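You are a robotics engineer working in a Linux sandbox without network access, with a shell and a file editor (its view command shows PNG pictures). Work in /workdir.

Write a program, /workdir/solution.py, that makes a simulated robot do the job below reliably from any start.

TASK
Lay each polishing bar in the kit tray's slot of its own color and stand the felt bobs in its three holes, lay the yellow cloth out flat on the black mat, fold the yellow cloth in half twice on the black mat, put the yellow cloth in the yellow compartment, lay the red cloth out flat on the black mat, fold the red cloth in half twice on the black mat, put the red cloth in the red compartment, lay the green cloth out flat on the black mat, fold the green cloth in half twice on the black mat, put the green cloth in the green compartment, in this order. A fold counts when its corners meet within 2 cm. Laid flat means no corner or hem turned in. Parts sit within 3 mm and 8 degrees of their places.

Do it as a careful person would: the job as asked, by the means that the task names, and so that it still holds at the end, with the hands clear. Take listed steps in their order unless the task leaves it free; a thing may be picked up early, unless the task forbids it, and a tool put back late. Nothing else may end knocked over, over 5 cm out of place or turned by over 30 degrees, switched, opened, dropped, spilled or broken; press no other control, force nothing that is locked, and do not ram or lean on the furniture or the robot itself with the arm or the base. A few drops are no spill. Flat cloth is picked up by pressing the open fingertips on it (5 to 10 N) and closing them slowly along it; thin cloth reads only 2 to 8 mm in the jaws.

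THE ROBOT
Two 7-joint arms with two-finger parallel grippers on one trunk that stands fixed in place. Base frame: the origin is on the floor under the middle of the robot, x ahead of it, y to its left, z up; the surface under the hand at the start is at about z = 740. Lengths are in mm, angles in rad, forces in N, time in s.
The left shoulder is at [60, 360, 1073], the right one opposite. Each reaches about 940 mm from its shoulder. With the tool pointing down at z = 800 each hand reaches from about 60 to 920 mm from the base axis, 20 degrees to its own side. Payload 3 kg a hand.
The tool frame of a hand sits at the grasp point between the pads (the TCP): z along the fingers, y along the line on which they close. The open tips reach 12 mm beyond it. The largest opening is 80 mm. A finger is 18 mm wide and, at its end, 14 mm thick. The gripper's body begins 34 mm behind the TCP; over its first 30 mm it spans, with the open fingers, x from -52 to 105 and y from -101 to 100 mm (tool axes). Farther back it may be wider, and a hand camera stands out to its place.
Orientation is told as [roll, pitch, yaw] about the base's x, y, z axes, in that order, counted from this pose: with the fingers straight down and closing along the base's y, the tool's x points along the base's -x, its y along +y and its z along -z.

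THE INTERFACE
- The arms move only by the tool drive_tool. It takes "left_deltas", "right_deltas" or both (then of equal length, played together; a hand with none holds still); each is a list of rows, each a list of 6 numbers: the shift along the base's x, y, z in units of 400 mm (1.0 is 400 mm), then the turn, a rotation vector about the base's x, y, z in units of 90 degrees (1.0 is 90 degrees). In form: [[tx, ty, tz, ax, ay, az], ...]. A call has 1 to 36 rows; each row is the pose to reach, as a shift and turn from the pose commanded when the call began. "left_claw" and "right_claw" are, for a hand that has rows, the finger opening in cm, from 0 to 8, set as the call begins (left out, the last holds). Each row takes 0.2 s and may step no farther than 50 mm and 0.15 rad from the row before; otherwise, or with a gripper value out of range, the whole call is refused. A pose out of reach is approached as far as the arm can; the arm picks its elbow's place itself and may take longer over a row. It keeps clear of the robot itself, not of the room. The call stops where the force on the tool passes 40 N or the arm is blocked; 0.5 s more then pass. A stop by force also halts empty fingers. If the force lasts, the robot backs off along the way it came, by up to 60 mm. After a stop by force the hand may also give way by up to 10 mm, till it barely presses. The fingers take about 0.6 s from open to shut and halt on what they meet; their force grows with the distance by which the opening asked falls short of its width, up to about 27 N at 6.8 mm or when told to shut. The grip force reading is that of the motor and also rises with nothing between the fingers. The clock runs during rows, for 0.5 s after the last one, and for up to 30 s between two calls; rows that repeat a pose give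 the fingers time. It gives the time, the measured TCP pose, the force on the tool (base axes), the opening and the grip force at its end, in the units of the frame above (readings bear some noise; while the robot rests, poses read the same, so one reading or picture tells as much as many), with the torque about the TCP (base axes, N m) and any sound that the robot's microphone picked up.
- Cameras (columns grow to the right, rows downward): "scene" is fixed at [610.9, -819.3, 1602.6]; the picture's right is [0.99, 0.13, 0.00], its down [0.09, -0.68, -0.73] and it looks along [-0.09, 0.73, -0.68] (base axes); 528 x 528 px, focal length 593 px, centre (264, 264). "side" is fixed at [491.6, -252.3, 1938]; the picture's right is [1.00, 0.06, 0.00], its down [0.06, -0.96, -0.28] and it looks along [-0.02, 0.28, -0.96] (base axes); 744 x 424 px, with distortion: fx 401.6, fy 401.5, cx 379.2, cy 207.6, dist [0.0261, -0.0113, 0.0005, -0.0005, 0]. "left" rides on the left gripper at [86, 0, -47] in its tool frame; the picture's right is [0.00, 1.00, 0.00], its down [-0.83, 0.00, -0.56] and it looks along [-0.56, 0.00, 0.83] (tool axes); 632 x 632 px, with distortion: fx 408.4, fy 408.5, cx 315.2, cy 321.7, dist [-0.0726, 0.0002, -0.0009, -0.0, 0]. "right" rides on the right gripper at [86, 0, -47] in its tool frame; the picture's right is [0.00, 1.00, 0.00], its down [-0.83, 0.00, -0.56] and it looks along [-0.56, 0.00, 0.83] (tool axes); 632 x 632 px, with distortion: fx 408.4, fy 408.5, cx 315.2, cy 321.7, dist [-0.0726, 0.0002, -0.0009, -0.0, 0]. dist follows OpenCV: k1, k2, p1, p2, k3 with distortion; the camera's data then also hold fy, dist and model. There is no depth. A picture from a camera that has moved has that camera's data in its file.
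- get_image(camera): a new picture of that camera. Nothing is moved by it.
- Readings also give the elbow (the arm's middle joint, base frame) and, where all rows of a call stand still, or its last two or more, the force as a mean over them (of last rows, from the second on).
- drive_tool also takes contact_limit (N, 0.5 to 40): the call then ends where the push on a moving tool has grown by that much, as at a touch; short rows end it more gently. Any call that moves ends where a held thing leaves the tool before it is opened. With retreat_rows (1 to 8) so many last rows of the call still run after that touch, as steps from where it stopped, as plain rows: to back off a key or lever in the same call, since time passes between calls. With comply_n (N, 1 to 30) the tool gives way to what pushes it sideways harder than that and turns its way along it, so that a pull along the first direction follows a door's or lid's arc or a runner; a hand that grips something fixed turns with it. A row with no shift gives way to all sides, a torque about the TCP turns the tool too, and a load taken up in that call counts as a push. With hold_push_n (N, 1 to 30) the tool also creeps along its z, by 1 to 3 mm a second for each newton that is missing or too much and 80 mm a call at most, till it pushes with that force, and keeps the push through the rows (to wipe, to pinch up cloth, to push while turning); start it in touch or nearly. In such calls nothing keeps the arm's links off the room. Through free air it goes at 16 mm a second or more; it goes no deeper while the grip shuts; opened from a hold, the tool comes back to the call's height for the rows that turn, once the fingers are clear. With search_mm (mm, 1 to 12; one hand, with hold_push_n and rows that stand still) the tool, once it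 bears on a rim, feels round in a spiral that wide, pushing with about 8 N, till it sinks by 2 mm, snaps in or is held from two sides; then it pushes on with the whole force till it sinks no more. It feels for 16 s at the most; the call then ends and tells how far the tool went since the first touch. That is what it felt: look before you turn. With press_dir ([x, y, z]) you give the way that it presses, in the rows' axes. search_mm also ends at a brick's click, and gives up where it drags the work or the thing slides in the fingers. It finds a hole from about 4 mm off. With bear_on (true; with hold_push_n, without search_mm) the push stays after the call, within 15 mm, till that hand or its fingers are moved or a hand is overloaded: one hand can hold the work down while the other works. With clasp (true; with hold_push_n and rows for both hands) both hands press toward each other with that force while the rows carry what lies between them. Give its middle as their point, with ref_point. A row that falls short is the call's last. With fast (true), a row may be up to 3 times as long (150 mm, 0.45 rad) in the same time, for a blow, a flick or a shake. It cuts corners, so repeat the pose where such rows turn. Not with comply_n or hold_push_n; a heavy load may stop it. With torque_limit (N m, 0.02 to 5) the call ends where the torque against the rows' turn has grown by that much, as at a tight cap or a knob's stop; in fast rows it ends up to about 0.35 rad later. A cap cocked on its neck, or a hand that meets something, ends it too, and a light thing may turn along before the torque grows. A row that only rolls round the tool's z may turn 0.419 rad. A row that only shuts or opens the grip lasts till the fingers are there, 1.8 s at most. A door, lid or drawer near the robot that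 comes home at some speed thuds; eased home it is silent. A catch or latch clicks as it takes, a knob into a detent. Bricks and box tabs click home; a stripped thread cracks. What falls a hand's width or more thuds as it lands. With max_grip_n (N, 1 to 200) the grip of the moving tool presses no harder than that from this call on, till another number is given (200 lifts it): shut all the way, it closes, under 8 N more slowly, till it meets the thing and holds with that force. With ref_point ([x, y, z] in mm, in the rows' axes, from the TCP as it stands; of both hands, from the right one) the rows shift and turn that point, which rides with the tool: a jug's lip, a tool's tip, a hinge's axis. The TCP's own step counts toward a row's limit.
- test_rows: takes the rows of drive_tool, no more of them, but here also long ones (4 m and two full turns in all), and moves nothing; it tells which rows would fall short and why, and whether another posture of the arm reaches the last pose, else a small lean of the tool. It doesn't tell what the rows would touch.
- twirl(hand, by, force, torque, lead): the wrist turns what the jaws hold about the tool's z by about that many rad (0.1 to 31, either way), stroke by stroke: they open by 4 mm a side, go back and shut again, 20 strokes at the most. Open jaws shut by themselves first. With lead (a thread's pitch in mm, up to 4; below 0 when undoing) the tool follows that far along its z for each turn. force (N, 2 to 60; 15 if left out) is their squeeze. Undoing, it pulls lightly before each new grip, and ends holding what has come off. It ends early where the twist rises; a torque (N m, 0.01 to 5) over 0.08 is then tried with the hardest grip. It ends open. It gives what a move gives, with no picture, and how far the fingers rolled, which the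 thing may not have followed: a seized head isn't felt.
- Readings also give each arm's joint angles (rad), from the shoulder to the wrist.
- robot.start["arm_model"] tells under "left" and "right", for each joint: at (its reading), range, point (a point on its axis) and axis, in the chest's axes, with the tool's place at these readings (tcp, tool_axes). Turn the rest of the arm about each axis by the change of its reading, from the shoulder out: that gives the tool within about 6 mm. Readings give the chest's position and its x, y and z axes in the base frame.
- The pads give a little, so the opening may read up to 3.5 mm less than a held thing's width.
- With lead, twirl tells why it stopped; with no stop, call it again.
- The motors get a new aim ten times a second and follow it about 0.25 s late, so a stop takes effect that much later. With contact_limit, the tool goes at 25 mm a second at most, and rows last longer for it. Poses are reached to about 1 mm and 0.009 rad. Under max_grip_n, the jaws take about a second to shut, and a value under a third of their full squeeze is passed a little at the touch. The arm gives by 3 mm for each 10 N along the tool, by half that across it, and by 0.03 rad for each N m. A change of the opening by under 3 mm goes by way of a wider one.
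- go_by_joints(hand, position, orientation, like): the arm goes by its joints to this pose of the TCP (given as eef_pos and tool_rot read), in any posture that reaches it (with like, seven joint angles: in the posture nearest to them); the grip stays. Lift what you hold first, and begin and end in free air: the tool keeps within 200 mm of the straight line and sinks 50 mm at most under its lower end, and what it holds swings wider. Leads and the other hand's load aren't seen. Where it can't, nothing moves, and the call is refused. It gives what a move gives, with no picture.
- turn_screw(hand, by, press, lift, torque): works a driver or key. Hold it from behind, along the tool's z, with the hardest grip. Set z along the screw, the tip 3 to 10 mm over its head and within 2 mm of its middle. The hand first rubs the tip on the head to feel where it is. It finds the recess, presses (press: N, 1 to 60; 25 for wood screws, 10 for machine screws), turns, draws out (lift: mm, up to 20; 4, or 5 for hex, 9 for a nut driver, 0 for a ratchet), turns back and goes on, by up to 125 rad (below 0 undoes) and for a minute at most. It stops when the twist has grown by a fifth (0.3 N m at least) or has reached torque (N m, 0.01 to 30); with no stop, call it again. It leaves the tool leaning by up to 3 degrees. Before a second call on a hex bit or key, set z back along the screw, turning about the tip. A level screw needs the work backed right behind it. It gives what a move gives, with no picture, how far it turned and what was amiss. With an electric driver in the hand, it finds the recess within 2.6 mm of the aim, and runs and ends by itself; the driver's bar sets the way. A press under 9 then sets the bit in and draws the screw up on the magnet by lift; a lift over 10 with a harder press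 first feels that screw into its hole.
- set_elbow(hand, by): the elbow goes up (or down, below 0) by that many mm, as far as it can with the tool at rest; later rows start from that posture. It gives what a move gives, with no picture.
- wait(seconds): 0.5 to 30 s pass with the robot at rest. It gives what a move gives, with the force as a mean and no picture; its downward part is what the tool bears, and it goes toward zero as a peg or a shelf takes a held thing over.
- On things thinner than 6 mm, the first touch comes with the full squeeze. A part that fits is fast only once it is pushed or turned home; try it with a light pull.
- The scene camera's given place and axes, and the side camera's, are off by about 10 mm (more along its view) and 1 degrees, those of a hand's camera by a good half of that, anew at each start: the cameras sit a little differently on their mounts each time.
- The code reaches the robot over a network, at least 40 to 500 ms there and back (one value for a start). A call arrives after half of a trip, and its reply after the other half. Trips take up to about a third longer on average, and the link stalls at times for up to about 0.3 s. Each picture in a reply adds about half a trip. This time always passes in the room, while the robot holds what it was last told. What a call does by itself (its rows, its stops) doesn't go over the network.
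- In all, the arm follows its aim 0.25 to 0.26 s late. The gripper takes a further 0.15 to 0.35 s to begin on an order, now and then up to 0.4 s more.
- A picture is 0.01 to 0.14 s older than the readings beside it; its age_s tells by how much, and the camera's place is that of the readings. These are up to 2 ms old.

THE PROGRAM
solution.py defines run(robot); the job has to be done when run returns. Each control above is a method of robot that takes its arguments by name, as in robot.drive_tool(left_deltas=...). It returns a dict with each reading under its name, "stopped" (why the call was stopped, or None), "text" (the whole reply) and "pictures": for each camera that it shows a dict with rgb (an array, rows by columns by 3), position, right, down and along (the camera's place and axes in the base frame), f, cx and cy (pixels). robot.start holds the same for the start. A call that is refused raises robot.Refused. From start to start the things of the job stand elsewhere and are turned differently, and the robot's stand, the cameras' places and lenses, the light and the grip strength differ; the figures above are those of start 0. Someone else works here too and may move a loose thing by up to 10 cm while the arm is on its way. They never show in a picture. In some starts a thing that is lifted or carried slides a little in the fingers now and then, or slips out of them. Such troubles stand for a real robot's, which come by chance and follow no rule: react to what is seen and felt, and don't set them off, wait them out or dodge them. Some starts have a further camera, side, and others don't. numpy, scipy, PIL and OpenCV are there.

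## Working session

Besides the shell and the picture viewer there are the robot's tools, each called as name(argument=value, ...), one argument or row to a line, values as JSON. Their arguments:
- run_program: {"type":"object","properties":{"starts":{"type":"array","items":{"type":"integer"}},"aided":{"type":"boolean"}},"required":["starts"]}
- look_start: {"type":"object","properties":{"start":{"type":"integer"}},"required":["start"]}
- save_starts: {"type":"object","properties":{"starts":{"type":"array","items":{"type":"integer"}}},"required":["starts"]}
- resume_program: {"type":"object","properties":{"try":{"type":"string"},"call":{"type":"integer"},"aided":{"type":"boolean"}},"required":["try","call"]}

Start 0 reads:
t: 0.0
left_eef_pos: [564.2, 389.1, 1080.1]
left_tool_rot: [0.0, 0.0, 0.0]
left_wrist_force: [0.2, 1.2, -1.0]
left_ft_torque: [-0.02, 0.0, -0.02]
left_width: 80.2
left_grip_force: 0.1
left_joint angles: [-0.113, -0.133, 0.054, 2.199, 0.009, 1.075, -0.063]
left_elbow: [99.6, 359.6, 1396.5]
right_eef_pos: [419.0, -577.7, 1092.3]
right_tool_rot: [0.0, 0.0, 0.0]
right_wrist_force: [-0.4, -0.2, -0.5]
right_ft_torque: [0.0, -0.01, -0.01]
right_width: 80.1
right_grip_force: 0.1
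right_joint angles: [-0.541, -0.405, -0.003, 2.436, -0.002, 1.11, -0.545]
right_elbow: [19.3, -335.8, 1394.0]
chest position: [-0.1, -0.0, 1072.9]
chest axes: [[1.0, 0.0, 0.0], [0.0, 1.0, 0.0], [0.0, 0.0, 1.0]]
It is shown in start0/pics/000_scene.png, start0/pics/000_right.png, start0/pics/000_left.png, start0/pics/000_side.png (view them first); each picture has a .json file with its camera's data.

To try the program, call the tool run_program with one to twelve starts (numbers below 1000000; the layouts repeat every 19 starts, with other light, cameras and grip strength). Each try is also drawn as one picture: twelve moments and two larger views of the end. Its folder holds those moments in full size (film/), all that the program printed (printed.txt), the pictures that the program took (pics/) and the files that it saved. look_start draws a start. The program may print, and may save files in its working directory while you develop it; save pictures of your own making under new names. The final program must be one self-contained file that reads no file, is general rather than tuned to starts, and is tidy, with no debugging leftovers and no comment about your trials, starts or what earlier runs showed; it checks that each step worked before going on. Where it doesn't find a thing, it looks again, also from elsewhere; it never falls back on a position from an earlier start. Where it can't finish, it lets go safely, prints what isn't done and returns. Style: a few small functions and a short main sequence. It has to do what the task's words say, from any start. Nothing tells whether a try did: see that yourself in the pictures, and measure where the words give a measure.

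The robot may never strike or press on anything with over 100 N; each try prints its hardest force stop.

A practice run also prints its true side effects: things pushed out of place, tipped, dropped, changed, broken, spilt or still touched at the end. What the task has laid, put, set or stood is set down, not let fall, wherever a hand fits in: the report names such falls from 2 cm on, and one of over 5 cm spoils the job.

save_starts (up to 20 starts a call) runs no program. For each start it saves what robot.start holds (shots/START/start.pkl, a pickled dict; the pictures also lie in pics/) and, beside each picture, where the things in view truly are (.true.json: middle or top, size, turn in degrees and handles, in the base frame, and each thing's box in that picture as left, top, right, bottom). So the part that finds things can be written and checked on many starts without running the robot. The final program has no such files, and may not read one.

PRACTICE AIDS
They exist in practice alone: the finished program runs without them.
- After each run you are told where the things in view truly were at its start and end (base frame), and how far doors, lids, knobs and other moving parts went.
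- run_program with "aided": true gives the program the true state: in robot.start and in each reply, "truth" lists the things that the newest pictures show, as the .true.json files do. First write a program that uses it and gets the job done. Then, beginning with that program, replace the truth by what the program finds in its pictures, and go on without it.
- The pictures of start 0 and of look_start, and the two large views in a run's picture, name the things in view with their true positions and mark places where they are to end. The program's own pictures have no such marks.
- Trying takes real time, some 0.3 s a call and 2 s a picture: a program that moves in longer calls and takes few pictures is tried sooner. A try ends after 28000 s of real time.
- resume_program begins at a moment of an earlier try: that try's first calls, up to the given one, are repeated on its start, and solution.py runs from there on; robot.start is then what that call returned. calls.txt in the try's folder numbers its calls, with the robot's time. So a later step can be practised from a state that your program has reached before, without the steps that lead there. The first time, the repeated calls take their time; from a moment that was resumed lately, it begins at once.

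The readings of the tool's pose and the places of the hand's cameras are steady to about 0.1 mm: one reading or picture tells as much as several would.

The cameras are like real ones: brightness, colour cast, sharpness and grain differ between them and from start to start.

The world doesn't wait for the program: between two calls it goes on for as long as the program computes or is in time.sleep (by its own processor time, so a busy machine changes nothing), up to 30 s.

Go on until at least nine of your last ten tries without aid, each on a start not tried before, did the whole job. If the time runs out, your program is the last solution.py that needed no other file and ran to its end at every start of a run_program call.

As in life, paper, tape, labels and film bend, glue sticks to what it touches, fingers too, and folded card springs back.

```bash
cd /workdir && ls -laR . | head -50 && cat start0/pics/*.json | head -150; nproc; free -g; python3 -V
```

```text
.:
total 16
drwxr-xr-x  4 agent agent 4096 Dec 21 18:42 .
drwxr-xr-x 22 root  root  4096 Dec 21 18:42 ..
drwxr-xr-x  2 agent agent 4096 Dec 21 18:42 pics
drwxr-xr-x  3 agent agent 4096 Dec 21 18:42 start0

./pics:
total 8
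drwxr-xr-x 2 agent agent 4096 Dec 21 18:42 .
drwxr-xr-x 4 agent agent 4096 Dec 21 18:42 ..

./start0:
total 12
drwxr-xr-x 3 agent agent 4096 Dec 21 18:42 .
drwxr-xr-x 4 agent agent 4096 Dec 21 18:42 ..
drwxr-xr-x 2 agent agent 4096 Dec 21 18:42 pics

./start0/pics:
total 1636
drwxr-xr-x 2 agent agent   4096 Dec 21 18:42 .
drwxr-xr-x 3 agent agent   4096 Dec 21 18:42 ..
-rw-r--r-- 1 agent agent    271 Jan  1  1970 000_left.json
-rw-r--r-- 1 agent agent 419113 Jan  1  1970 000_left.png
-rw-r--r-- 1 agent agent    269 Jan  1  1970 000_right.json
-rw-r--r-- 1 agent agent 436785 Jan  1  1970 000_right.png
-rw-r--r-- 1 agent agent    196 Jan  1  1970 000_scene.json
-rw-r--r-- 1 agent agent 407902 Jan  1  1970 000_scene.png
-rw-r--r-- 1 agent agent    273 Jan  1  1970 000_side.json
-rw-r--r-- 1 agent agent 379258 Jan  1  1970 000_side.png
{"position": [479.8, 389.1, 1127.1], "right": [0.0003, 1.0, -0.0021], "down": [0.8279, 0.0009, 0.5609], "along": [0.5609, -0.0018, -0.8279], "f": 408.4, "cx": 315.2, "cy": 321.7, "fy": 408.5, "dist": [-0.0726, 0.0002, -0.0009, -0.0, 0], "model": "radial", "age_s": 0.025}{"position": [333.0, -578.1, 1139.4], "right": [0.0003, 1.0, -0.002], "down": [0.828, 0.0009, 0.5608], "along": [0.5608, -0.0017, -0.828], "f": 408.4, "cx": 315.2, "cy": 321.7, "fy": 408.5, "dist": [-0.0726, 0.0002, -0.0009, -0.0, 0], "model": "radial", "age_s": 0.035}{"position": [610.9, -819.3, 1602.6], "right": [0.9919, 0.1269, 0.0], "down": [0.0864, -0.6757, -0.7321], "along": [-0.0929, 0.7262, -0.6812], "f": 593.2, "cx": 264.0, "cy": 264.0, "age_s": 0.028}{"position": [491.6, -252.3, 1938.0], "right": [0.9982, 0.0598, 0.0], "down": [0.0574, -0.957, -0.2844], "along": [-0.017, 0.2839, -0.9587], "f": 401.6, "cx": 379.2, "cy": 207.6, "fy": 401.5, "dist": [0.0261, -0.0113, 0.0005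, -0.0005, 0], "model": "radial", "age_s": 0.039}2
               total        used        free      shared  buff/cache   available
Mem:               3           0           3           0           0           3
Swap:              0           0           0
Python 3.13.15
```

View /workdir/start0/pics/000_scene.png

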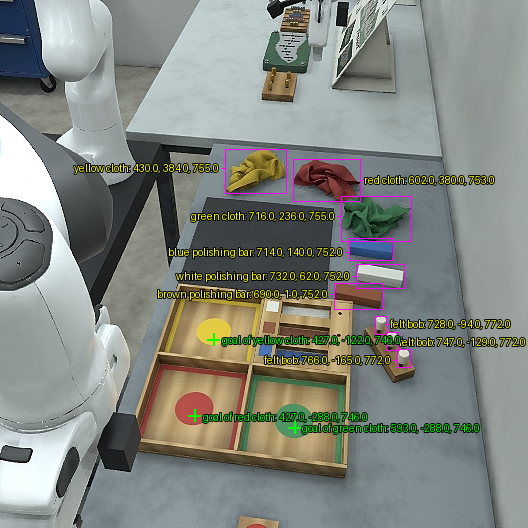

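View /workdir/start0/pics/000_side.png

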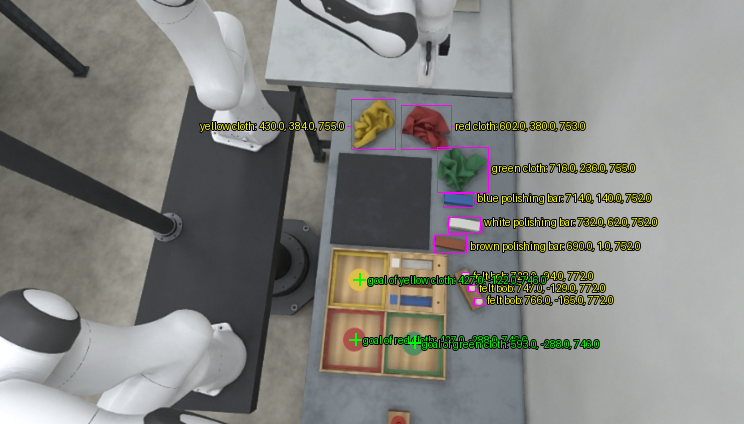

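View /workdir/start0/pics/000_left.png

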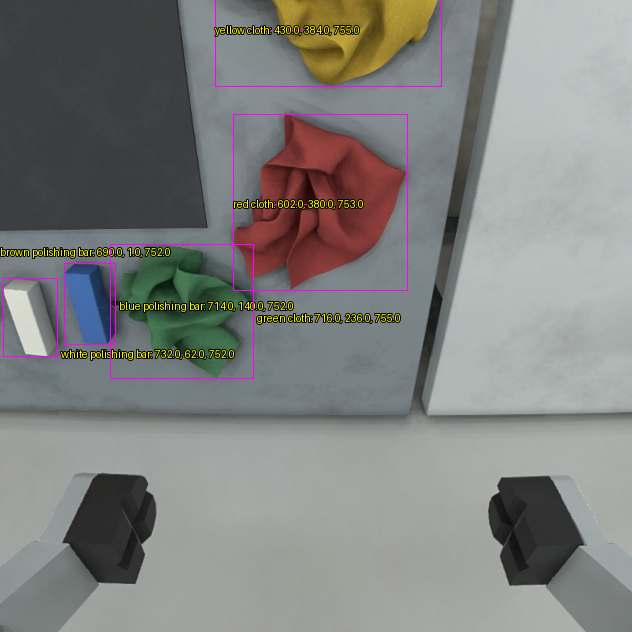

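View /workdir/start0/pics/000_right.png

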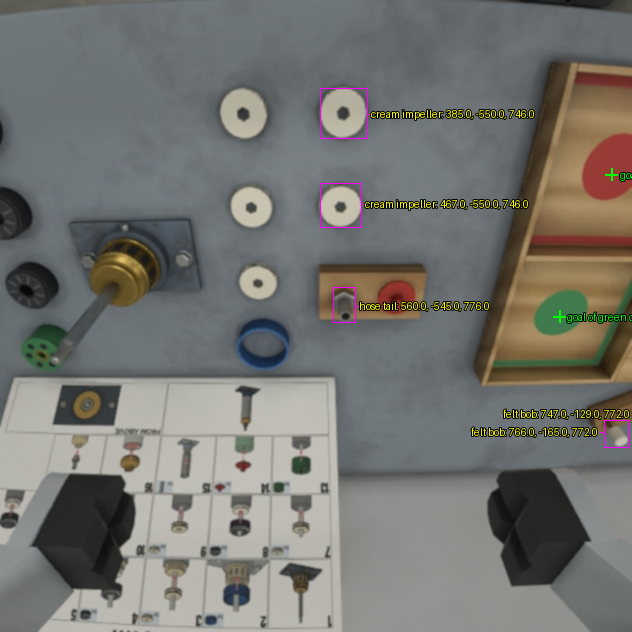

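save_starts(
  starts=[0,1,2,3,4,5,6,7,8,9,10,11,12,13,14,15,16,17,18],
)

```text
shots/0: start.pkl, pics/000_scene.true.json, pics/000_right.true.json, pics/000_left.true.json, pics/000_side.true.json
shots/1: start.pkl, pics/000_scene.true.json, pics/000_right.true.json, pics/000_left.true.json, pics/000_side.true.json
shots/2: start.pkl, pics/000_scene.true.json, pics/000_right.true.json, pics/000_left.true.json, pics/000_side.true.json
shots/3: start.pkl, pics/000_scene.true.json, pics/000_right.true.json, pics/000_left.true.json, pics/000_side.true.json
shots/4: start.pkl, pics/000_scene.true.json, pics/000_right.true.json, pics/000_left.true.json, pics/000_side.true.json
shots/5: start.pkl, pics/000_scene.true.json, pics/000_right.true.json, pics/000_left.true.json, pics/000_side.true.json
shots/6: start.pkl, pics/000_scene.true.json, pics/000_right.true.json, pics/000_left.true.json, pics/000_side.true.json
shots/7: start.pkl, pics/000_scene.true.json, pics/000_right.true.json, pics/000_left.true.json, pics/000_side.true.json
shots/8: start.pkl, pics/000_scene.true.json, pics/000_right.true.json, pics/000_left.true.json, pics/000_side.true.json
shots/9: start.pkl, pics/000_scene.true.json, pics/000_right.true.json, pics/000_left.true.json, pics/000_side.true.json
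shots/10: start.pkl, pics/000_scene.true.json, pics/000_right.true.json, pics/000_left.true.json, pics/000_side.true.json
shots/11: start.pkl, pics/000_scene.true.json, pics/000_right.true.json, pics/000_left.true.json, pics/000_side.true.json
shots/12: start.pkl, pics/000_scene.true.json, pics/000_right.true.json, pics/000_left.true.json, pics/000_side.true.json
shots/13: start.pkl, pics/000_scene.true.json, pics/000_right.true.json, pics/000_left.true.json, pics/000_side.true.json
shots/14: start.pkl, pics/000_scene.true.json, pics/000_right.true.json, pics/000_left.true.json, pics/000_side.true.json
shots/15: start.pkl, pics/000_scene.true.json, pics/000_right.true.json, pics/000_left.true.json, pics/000_side.true.json
shots/16: start.pkl, pics/000_scene.true.json, pics/000_right.true.json, pics/000_left.true.json, pics/000_side.true.json
shots/17: start.pkl, pics/000_scene.true.json, pics/000_right.true.json, pics/000_left.true.json, pics/000_side.true.json
shots/18: start.pkl, pics/000_scene.true.json, pics/000_right.true.json, pics/000_left.true.json, pics/000_side.true.json
```

look_start(
  start=1,
)

```text
t: 0.0
left_eef_pos: [460.8, 360.7, 989.0]
left_tool_rot: [0.0, 0.0, 0.0]
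left_wrist_force: [-0.1, 0.4, -0.2]
left_ft_torque: [-0.03, 0.0, -0.02]
left_width: 80.2
left_grip_force: 0.1
left_joint angles: [-0.054, -0.328, 0.054, 2.653, 0.024, 0.817, -0.019]
left_elbow: [35.5, 357.8, 1400.6]
right_eef_pos: [665.1, -180.3, 985.8]
right_tool_rot: [0.0, 0.0, 0.0]
right_wrist_force: [-0.1, 0.1, 0.4]
right_ft_torque: [0.0, 0.04, 0.02]
right_width: 80.4
right_grip_force: 0.1
right_joint angles: [0.211, 0.333, 0.086, 1.848, -0.033, 0.962, 0.311]
right_elbow: [237.0, -316.0, 1345.3]
chest position: [0.0, -0.2, 1073.1]
chest axes: [[1.0, 0.0, 0.0], [0.0, 1.0, 0.0], [0.0, 0.0, 1.0]]
pictures: runs/002_start1/pics/000_scene.png, runs/002_start1/pics/000_right.png, runs/002_start1/pics/000_left.png, runs/002_start1/pics/000_side.png
```

```bash
cd /workdir && ls shots/0 shots/0/pics; cat shots/0/pics/000_scene.true.json; echo; python3 -c "
import pickle
d=pickle.load(open('shots/0/start.pkl','rb'))
for k,v in d.items():
    if k=='pictures':
        for c,p in v.items(): print(c,{a:(b.shape if hasattr(b,'shape') and b.ndim>1 else b) for a,b in p.items()})
    else: print(k,repr(v))
"; pip list 2>/dev/null; which gcc g++ cc
```

```text
shots/0:
pics
start.pkl

shots/0/pics:
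000_left.json
000_left.png
000_left.true.json
000_right.json
000_right.png
000_right.true.json
000_scene.json
000_scene.png
000_scene.true.json
000_side.json
000_side.png
000_side.true.json
{"time_s": 0.0, "things": [{"name": "felt bob", "centre": [728.0, -94.0, 772.0], "size": [18.0, 18.0, 52.0], "yaw": -62.0, "tilt": 0, "foot_top_z": [746.0, 798.0], "box": [375, 316, 386, 334]}, {"name": "felt bob", "centre": [747.0, -129.0, 772.0], "size": [18.0, 18.0, 52.0], "yaw": -62.0, "tilt": 0, "foot_top_z": [746.0, 798.0], "box": [386, 332, 398, 350]}, {"name": "felt bob", "centre": [766.0, -165.0, 772.0], "size": [18.0, 18.0, 52.0], "yaw": -62.0, "tilt": 0, "foot_top_z": [746.0, 798.0], "box": [397, 349, 410, 367]}, {"name": "white polishing bar", "centre": [732.0, 62.0, 752.0], "size": [28.0, 90.0, 24.0], "yaw": -96.0, "tilt": 0, "foot_top_z": [740.0, 764.0], "box": [356, 264, 404, 288]}, {"name": "brown polishing bar", "centre": [690.0, 1.0, 752.0], "size": [28.0, 90.0, 24.0], "yaw": -97.0, "tilt": 0, "foot_top_z": [740.0, 764.0], "box": [334, 283, 382, 309]}, {"name": "blue polishing bar", "centre": [714.0, 140.0, 752.0], "size": [28.0, 90.0, 24.0], "yaw": -94.0, "tilt": 0, "foot_top_z": [740.0, 764.0], "box": [349, 238, 393, 260]}, {"name": "yellow cloth", "centre": [430.0, 384.0, 755.0], "corners": [[368.0, 309.0, 744.0], [396.0, 296.0, 761.0], [504.0, 398.0, 743.0], [432.0, 477.0, 741.0]], "top_z": 785.0, "box": [225, 149, 286, 193]}, {"name": "black mat", "top": [480.0, 130.0, 743.0], "size": [300.0, 300.0], "yaw": -90.0}, {"name": "yellow compartment", "top": [427.0, -122.0, 746.0], "size": [160.0, 160.0], "yaw": -90.0}, {"name": "red cloth", "centre": [602.0, 380.0, 753.0], "corners": [[526.0, 360.0, 744.0], [669.0, 315.0, 745.0], [679.0, 398.0, 741.0], [574.0, 468.0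, 745.0]], "top_z": 782.0, "box": [293, 159, 360, 201]}, {"name": "red compartment", "top": [427.0, -288.0, 746.0], "size": [160.0, 160.0], "yaw": -90.0}, {"name": "green cloth", "centre": [716.0, 236.0, 755.0], "corners": [[648.0, 213.0, 741.0], [706.0, 167.0, 758.0], [803.0, 272.0, 770.0], [710.0, 319.0, 754.0]], "top_z": 789.0, "box": [341, 196, 411, 241]}, {"name": "green compartment", "top": [593.0, -288.0, 746.0], "size": [160.0, 160.0], "yaw": -90.0}, {"name": "cream impeller", "centre": [385.0, -550.0, 746.0], "size": [38.0, 39.0, 11.0], "yaw": -76.0, "tilt": 0, "foot_top_z": [740.0, 751.0]}, {"name": "hose tail", "centre": [560.0, -545.0, 776.0], "size": [22.0, 25.0, 46.0], "yaw": -90.0, "tilt": 0, "foot_top_z": [753.0, 799.0]}, {"name": "cream impeller", "centre": [467.0, -550.0, 746.0], "size": [38.0, 39.0, 11.0], "yaw": -68.0, "tilt": 0, "foot_top_z": [740.0, 751.0]}]}
stopped None
text 't: 0.0\nleft_eef_pos: [564.2, 389.1, 1080.1]\nleft_tool_rot: [0.0, 0.0, 0.0]\nleft_wrist_force: [0.2, 1.2, -1.0]\nleft_ft_torque: [-0.02, 0.0, -0.02]\nleft_width: 80.2\nleft_grip_force: 0.1\nleft_joint angles: [-0.113, -0.133, 0.054, 2.199, 0.009, 1.075, -0.063]\nleft_elbow: [99.6, 359.6, 1396.5]\nright_eef_pos: [419.0, -577.7, 1092.3]\nright_tool_rot: [0.0, 0.0, 0.0]\nright_wrist_force: [-0.4, -0.2, -0.5]\nright_ft_torque: [0.0, -0.01, -0.01]\nright_width: 80.1\nright_grip_force: 0.1\nright_joint angles: [-0.541, -0.405, -0.003, 2.436, -0.002, 1.11, -0.545]\nright_elbow: [19.3, -335.8, 1394.0]\nchest position: [-0.1, -0.0, 1072.9]\nchest axes: [[1.0, 0.0, 0.0], [0.0, 1.0, 0.0], [0.0, 0.0, 1.0]]'
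t 0.0
left_eef_pos [564.2, 389.1, 1080.1]
left_tool_rot [0.0, 0.0, 0.0]
left_wrist_force [0.2, 1.2, -1.0]
left_ft_torque [-0.02, 0.0, -0.02]
left_width 80.2
left_grip_force 0.1
left_joint angles [-0.113, -0.133, 0.054, 2.199, 0.009, 1.075, -0.063]
left_elbow [99.6, 359.6, 1396.5]
right_eef_pos [419.0, -577.7, 1092.3]
right_tool_rot [0.0, 0.0, 0.0]
right_wrist_force [-0.4, -0.2, -0.5]
right_ft_torque [0.0, -0.01, -0.01]
right_width 80.1
right_grip_force 0.1
right_joint angles [-0.541, -0.405, -0.003, 2.436, -0.002, 1.11, -0.545]
right_elbow [19.3, -335.8, 1394.0]
chest position [-0.1, -0.0, 1072.9]
chest axes [[1.0, 0.0, 0.0], [0.0, 1.0, 0.0], [0.0, 0.0, 1.0]]
scene {'position': array([ 610.9, -819.3, 1602.6]), 'right': array([0.9919, 0.1269, 0.    ]), 'down': array([ 0.0864, -0.6757, -0.7321]), 'along': array([-0.0929,  0.7262, -0.6812]), 'f': 593.2, 'cx': 264.0, 'cy': 264.0, 'age_s': 0.028, 'rgb': (528, 528, 3)}
right {'position': array([ 333. , -578.1, 1139.4]), 'right': array([ 3.e-04,  1.e+00, -2.e-03]), 'down': array([0.828 , 0.0009, 0.5608]), 'along': array([ 0.5608, -0.0017, -0.828 ]), 'f': 408.4, 'cx': 315.2, 'cy': 321.7, 'fy': 408.5, 'dist': array([-0.0726,  0.0002, -0.0009, -0.    ,  0.    ]), 'model': 'radial', 'age_s': 0.035, 'rgb': (632, 632, 3)}
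left {'position': array([ 479.8,  389.1, 1127.1]), 'right': array([ 3.0e-04,  1.0e+00, -2.1e-03]), 'down': array([0.8279, 0.0009, 0.5609]), 'along': array([ 0.5609, -0.0018, -0.8279]), 'f': 408.4, 'cx': 315.2, 'cy': 321.7, 'fy': 408.5, 'dist': array([-0.0726,  0.0002, -0.0009, -0.    ,  0.    ]), 'model': 'radial', 'age_s': 0.025, 'rgb': (632, 632, 3)}
side {'position': array([ 491.6, -252.3, 1938. ]), 'right': array([0.9982, 0.0598, 0.    ]), 'down': array([ 0.0574, -0.957 , -0.2844]), 'along': array([-0.017 ,  0.2839, -0.9587]), 'f': 401.6, 'cx': 379.2, 'cy': 207.6, 'fy': 401.5, 'dist': array([ 0.0261, -0.0113,  0.0005, -0.0005,  0.    ]), 'model': 'radial', 'age_s': 0.039, 'rgb': (424, 744, 3)}
arm_model {'left': {'at': [-0.11292, -0.13265, 0.05376, 2.19911, 0.00803, 1.07512, -0.0637], 'range': [[-2.86234, 2.86234], [-1.72788, 1.72788], [-2.86234, 2.86234], [0.10472, 3.03687], [-2.86234, 2.86234], [-0.57596, 3.12414], [-3.64774, 2.07694]], 'point': [[60.0, 360.0, 0.0], [60.0, 360.0, 0.0], [18.5, 355.3, 313.2], [100.1, 360.1, 324.1], [476.4, 383.4, 214.0], [476.4, 383.4, 214.0], [564.2, 389.0, 107.0]], 'axis': [[0.0, 0.0, -1.0], [-0.1128, 0.9936, 0.0], [0.1315, 0.0149, -0.9912], [-0.0597, 0.9982, 0.0071], [-0.8779, -0.0559, 0.4757], [-0.0636, 0.998, 0.0], [0.0, 0.0, 1.0]], 'slides': [False, False, False, False, False, False, False], 'tcp': [564.2, 389.0, 7.0], 'tool_axes': [[-1.0, 0.0001, 0.0], [0.0001, 1.0, 0.0], [0.0, 0.0, -1.0]]}, 'right': {'at': [-0.5414, -0.40544, -0.00349, 2.43631, -0.00157, 1.1109, -0.54384], 'range': [[-2.86234, 2.86234], [-1.72788, 1.72788], [-2.86234, 2.86234], [0.10472, 3.03687], [-2.86234, 2.86234], [-0.57596, 3.12414], [-3.64774, 2.07694]], 'point': [[60.0, -360.0, 0.0], [60.0, -360.0, 0.0], [-46.8, -295.8, 290.4], [18.0, -335.1, 322.9], [343.7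, -532.2, 226.3], [343.7, -532.2, 226.3], [419.0, -577.7, 119.3]], 'axis': [[0.0, 0.0, 1.0], [0.5153, 0.857, 0.0], [-0.338, 0.2033, 0.9189], [0.518, 0.8554, 0.0014], [0.7667, -0.4636, -0.444], [0.5174, 0.8557, -0.0001], [-0.0002, 0.0, -1.0]], 'slides': [False, False, False, False, False, False, False], 'tcp': [419.0, -577.7, 19.3], 'tool_axes': [[-1.0, -0.0001, 0.0002], [-0.0001, 1.0, 0.0], [-0.0002, 0.0, -1.0]]}}which: no gcc in (/usr/local/sbin:/usr/local/bin:/usr/sbin:/usr/bin:/sbin:/bin)
which: no g++ in (/usr/local/sbin:/usr/local/bin:/usr/sbin:/usr/bin:/sbin:/bin)
which: no cc in (/usr/local/sbin:/usr/local/bin:/usr/sbin:/usr/bin:/sbin:/bin)
```

```bash
cd /workdir && mkdir -p tmp && python3 -c "
import pickle, numpy as np, cv2
ims=[]
for s in range(19):
    d=pickle.load(open(f'shots/{s}/start.pkl','rb'))
    print(s,list(d['pictures'].keys()),d['left_eef_pos'],d['right_eef_pos'],d['chest position'],d['pictures']['scene']['position'],d['pictures']['scene']['rgb'].shape,d['pictures']['scene']['f'],d['pictures']['left']['rgb'].shape,d['pictures']['left']['f'])
    im=cv2.resize(d['pictures']['scene']['rgb'],(480,480))[:,:,::-1].copy()
    cv2.putText(im,str(s),(10,30),0,1,(0,0,255),2)
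    ims.append(im)
ims.append(ims[0]*0)
cv2.imwrite('tmp/a.png',np.vstack([np.hstack(ims[i*4:i*4+4]) for i in range(3)]))
cv2.imwrite('tmp/b.png',np.vstack([np.hstack(ims[i*4:i*4+4]) for i in range(3,5)]))
"
```

```text
0 ['scene', 'right', 'left', 'side'] [564.2, 389.1, 1080.1] [419.0, -577.7, 1092.3] [-0.1, -0.0, 1072.9] [ 610.9 -819.3 1602.6] (528, 528, 3) 593.2 (632, 632, 3) 408.4
1 ['scene', 'right', 'left', 'side'] [460.8, 360.7, 989.0] [665.1, -180.3, 985.8] [0.0, -0.2, 1073.1] [ 708.1 1441.3 1880.6] (528, 528, 3) 725.3 (632, 632, 3) 408.4
2 ['scene', 'right', 'left', 'side'] [507.4, 443.3, 1075.0] [422.0, -572.6, 1088.5] [0.1, 0.0, 1073.0] [  643.7 -1088.8  1830.5] (528, 528, 3) 725.3 (632, 632, 3) 408.4
3 ['scene', 'right', 'left', 'side'] [591.9, 324.1, 1020.9] [593.8, -120.0, 999.0] [0.0, -0.2, 1072.9] [  93.1  721.9 1496.8] (528, 528, 3) 669.8 (632, 632, 3) 408.4
4 ['scene', 'right', 'left', 'side'] [500.1, 399.7, 1073.7] [480.8, -65.7, 1043.4] [0.0, 0.0, 1073.1] [ 701.6 -719.9 1942.8] (528, 528, 3) 623.6 (632, 632, 3) 408.4
5 ['scene', 'right', 'left', 'side'] [537.1, 430.6, 1016.0] [620.6, -125.6, 1060.1] [0.2, -0.0, 1073.0] [ 503.1  909.3 1906.3] (528, 528, 3) 693.7 (632, 632, 3) 408.4
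6 ['scene', 'right', 'left', 'side'] [498.7, 313.9, 985.5] [572.1, -132.7, 1082.2] [-0.1, 0.2, 1072.9] [ 274.7 -765.7 1369.6] (528, 528, 3) 555.4 (632, 632, 3) 408.4
7 ['scene', 'right', 'left', 'side'] [587.8, 328.5, 1035.7] [687.4, -130.3, 1009.6] [-0.1, -0.2, 1072.9] [ 139.2  757.6 1483.3] (528, 528, 3) 625.9 (632, 632, 3) 408.4
8 ['scene', 'right', 'left', 'side'] [592.0, 336.8, 1006.0] [542.5, -111.5, 1074.4] [0.0, -0.0, 1073.0] [ 584.8 -674.6 1521. ] (528, 528, 3) 523.8 (632, 632, 3) 408.4
9 ['scene', 'right', 'left', 'side'] [498.0, 325.2, 1023.3] [530.0, -112.0, 1043.4] [0.0, 0.1, 1073.1] [ 767.  -563.5 1577.3] (528, 528, 3) 464.8 (632, 632, 3) 408.4
10 ['scene', 'right', 'left', 'side'] [444.6, 276.5, 1035.6] [558.4, -105.1, 1004.3] [0.1, -0.0, 1073.3] [ 723.2 -456.1 1679.4] (528, 528, 3) 446.3 (632, 632, 3) 408.4
11 ['scene', 'right', 'left', 'side'] [512.4, 379.6, 1056.2] [480.0, -71.1, 1021.1] [-0.1, -0.1, 1072.9] [ 695.1  773.6 1506.3] (528, 528, 3) 433.6 (632, 632, 3) 408.4
12 ['scene', 'right', 'left', 'side'] [453.9, 269.8, 1052.5] [478.6, -78.2, 1052.8] [-0.1, -0.0, 1072.9] [ 657.3  829.  1447. ] (528, 528, 3) 411.8 (632, 632, 3) 408.4
13 ['scene', 'right', 'left', 'side'] [481.7, 287.9, 1013.0] [420.0, -576.4, 1048.2] [-0.0, 0.1, 1073.2] [ 584.1 -882.1 2017.9] (528, 528, 3) 725.3 (632, 632, 3) 408.4
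14 ['scene', 'right', 'left', 'side'] [437.4, 302.1, 1034.4] [421.4, -573.7, 1034.3] [0.2, -0.1, 1073.0] [ 742.6 -885.7 1453.6] (528, 528, 3) 608.9 (632, 632, 3) 408.4
15 ['scene', 'right', 'left', 'side'] [452.8, 377.0, 1032.8] [409.3, -32.3, 1090.6] [-0.1, 0.0, 1073.1] [ 688.6 -374.7 1680. ] (528, 528, 3) 448.4 (632, 632, 3) 408.4
16 ['scene', 'right', 'left', 'side'] [461.4, 374.2, 1050.2] [421.8, -572.5, 1014.0] [0.1, -0.1, 1073.0] [ 727.5 -714.  1657.9] (528, 528, 3) 546.3 (632, 632, 3) 408.4
17 ['scene', 'right', 'left', 'side'] [487.4, 461.0, 1065.5] [430.9, -556.5, 1060.6] [-0.1, -0.1, 1072.9] [ 651.3 -640.8 1730. ] (528, 528, 3) 554.0 (632, 632, 3) 408.4
18 ['scene', 'right', 'left', 'side'] [426.4, 337.1, 1019.4] [586.2, -176.7, 1046.5] [-0.0, -0.1, 1073.0] [ 414.1  816.7 1976.3] (528, 528, 3) 725.3 (632, 632, 3) 408.4
```

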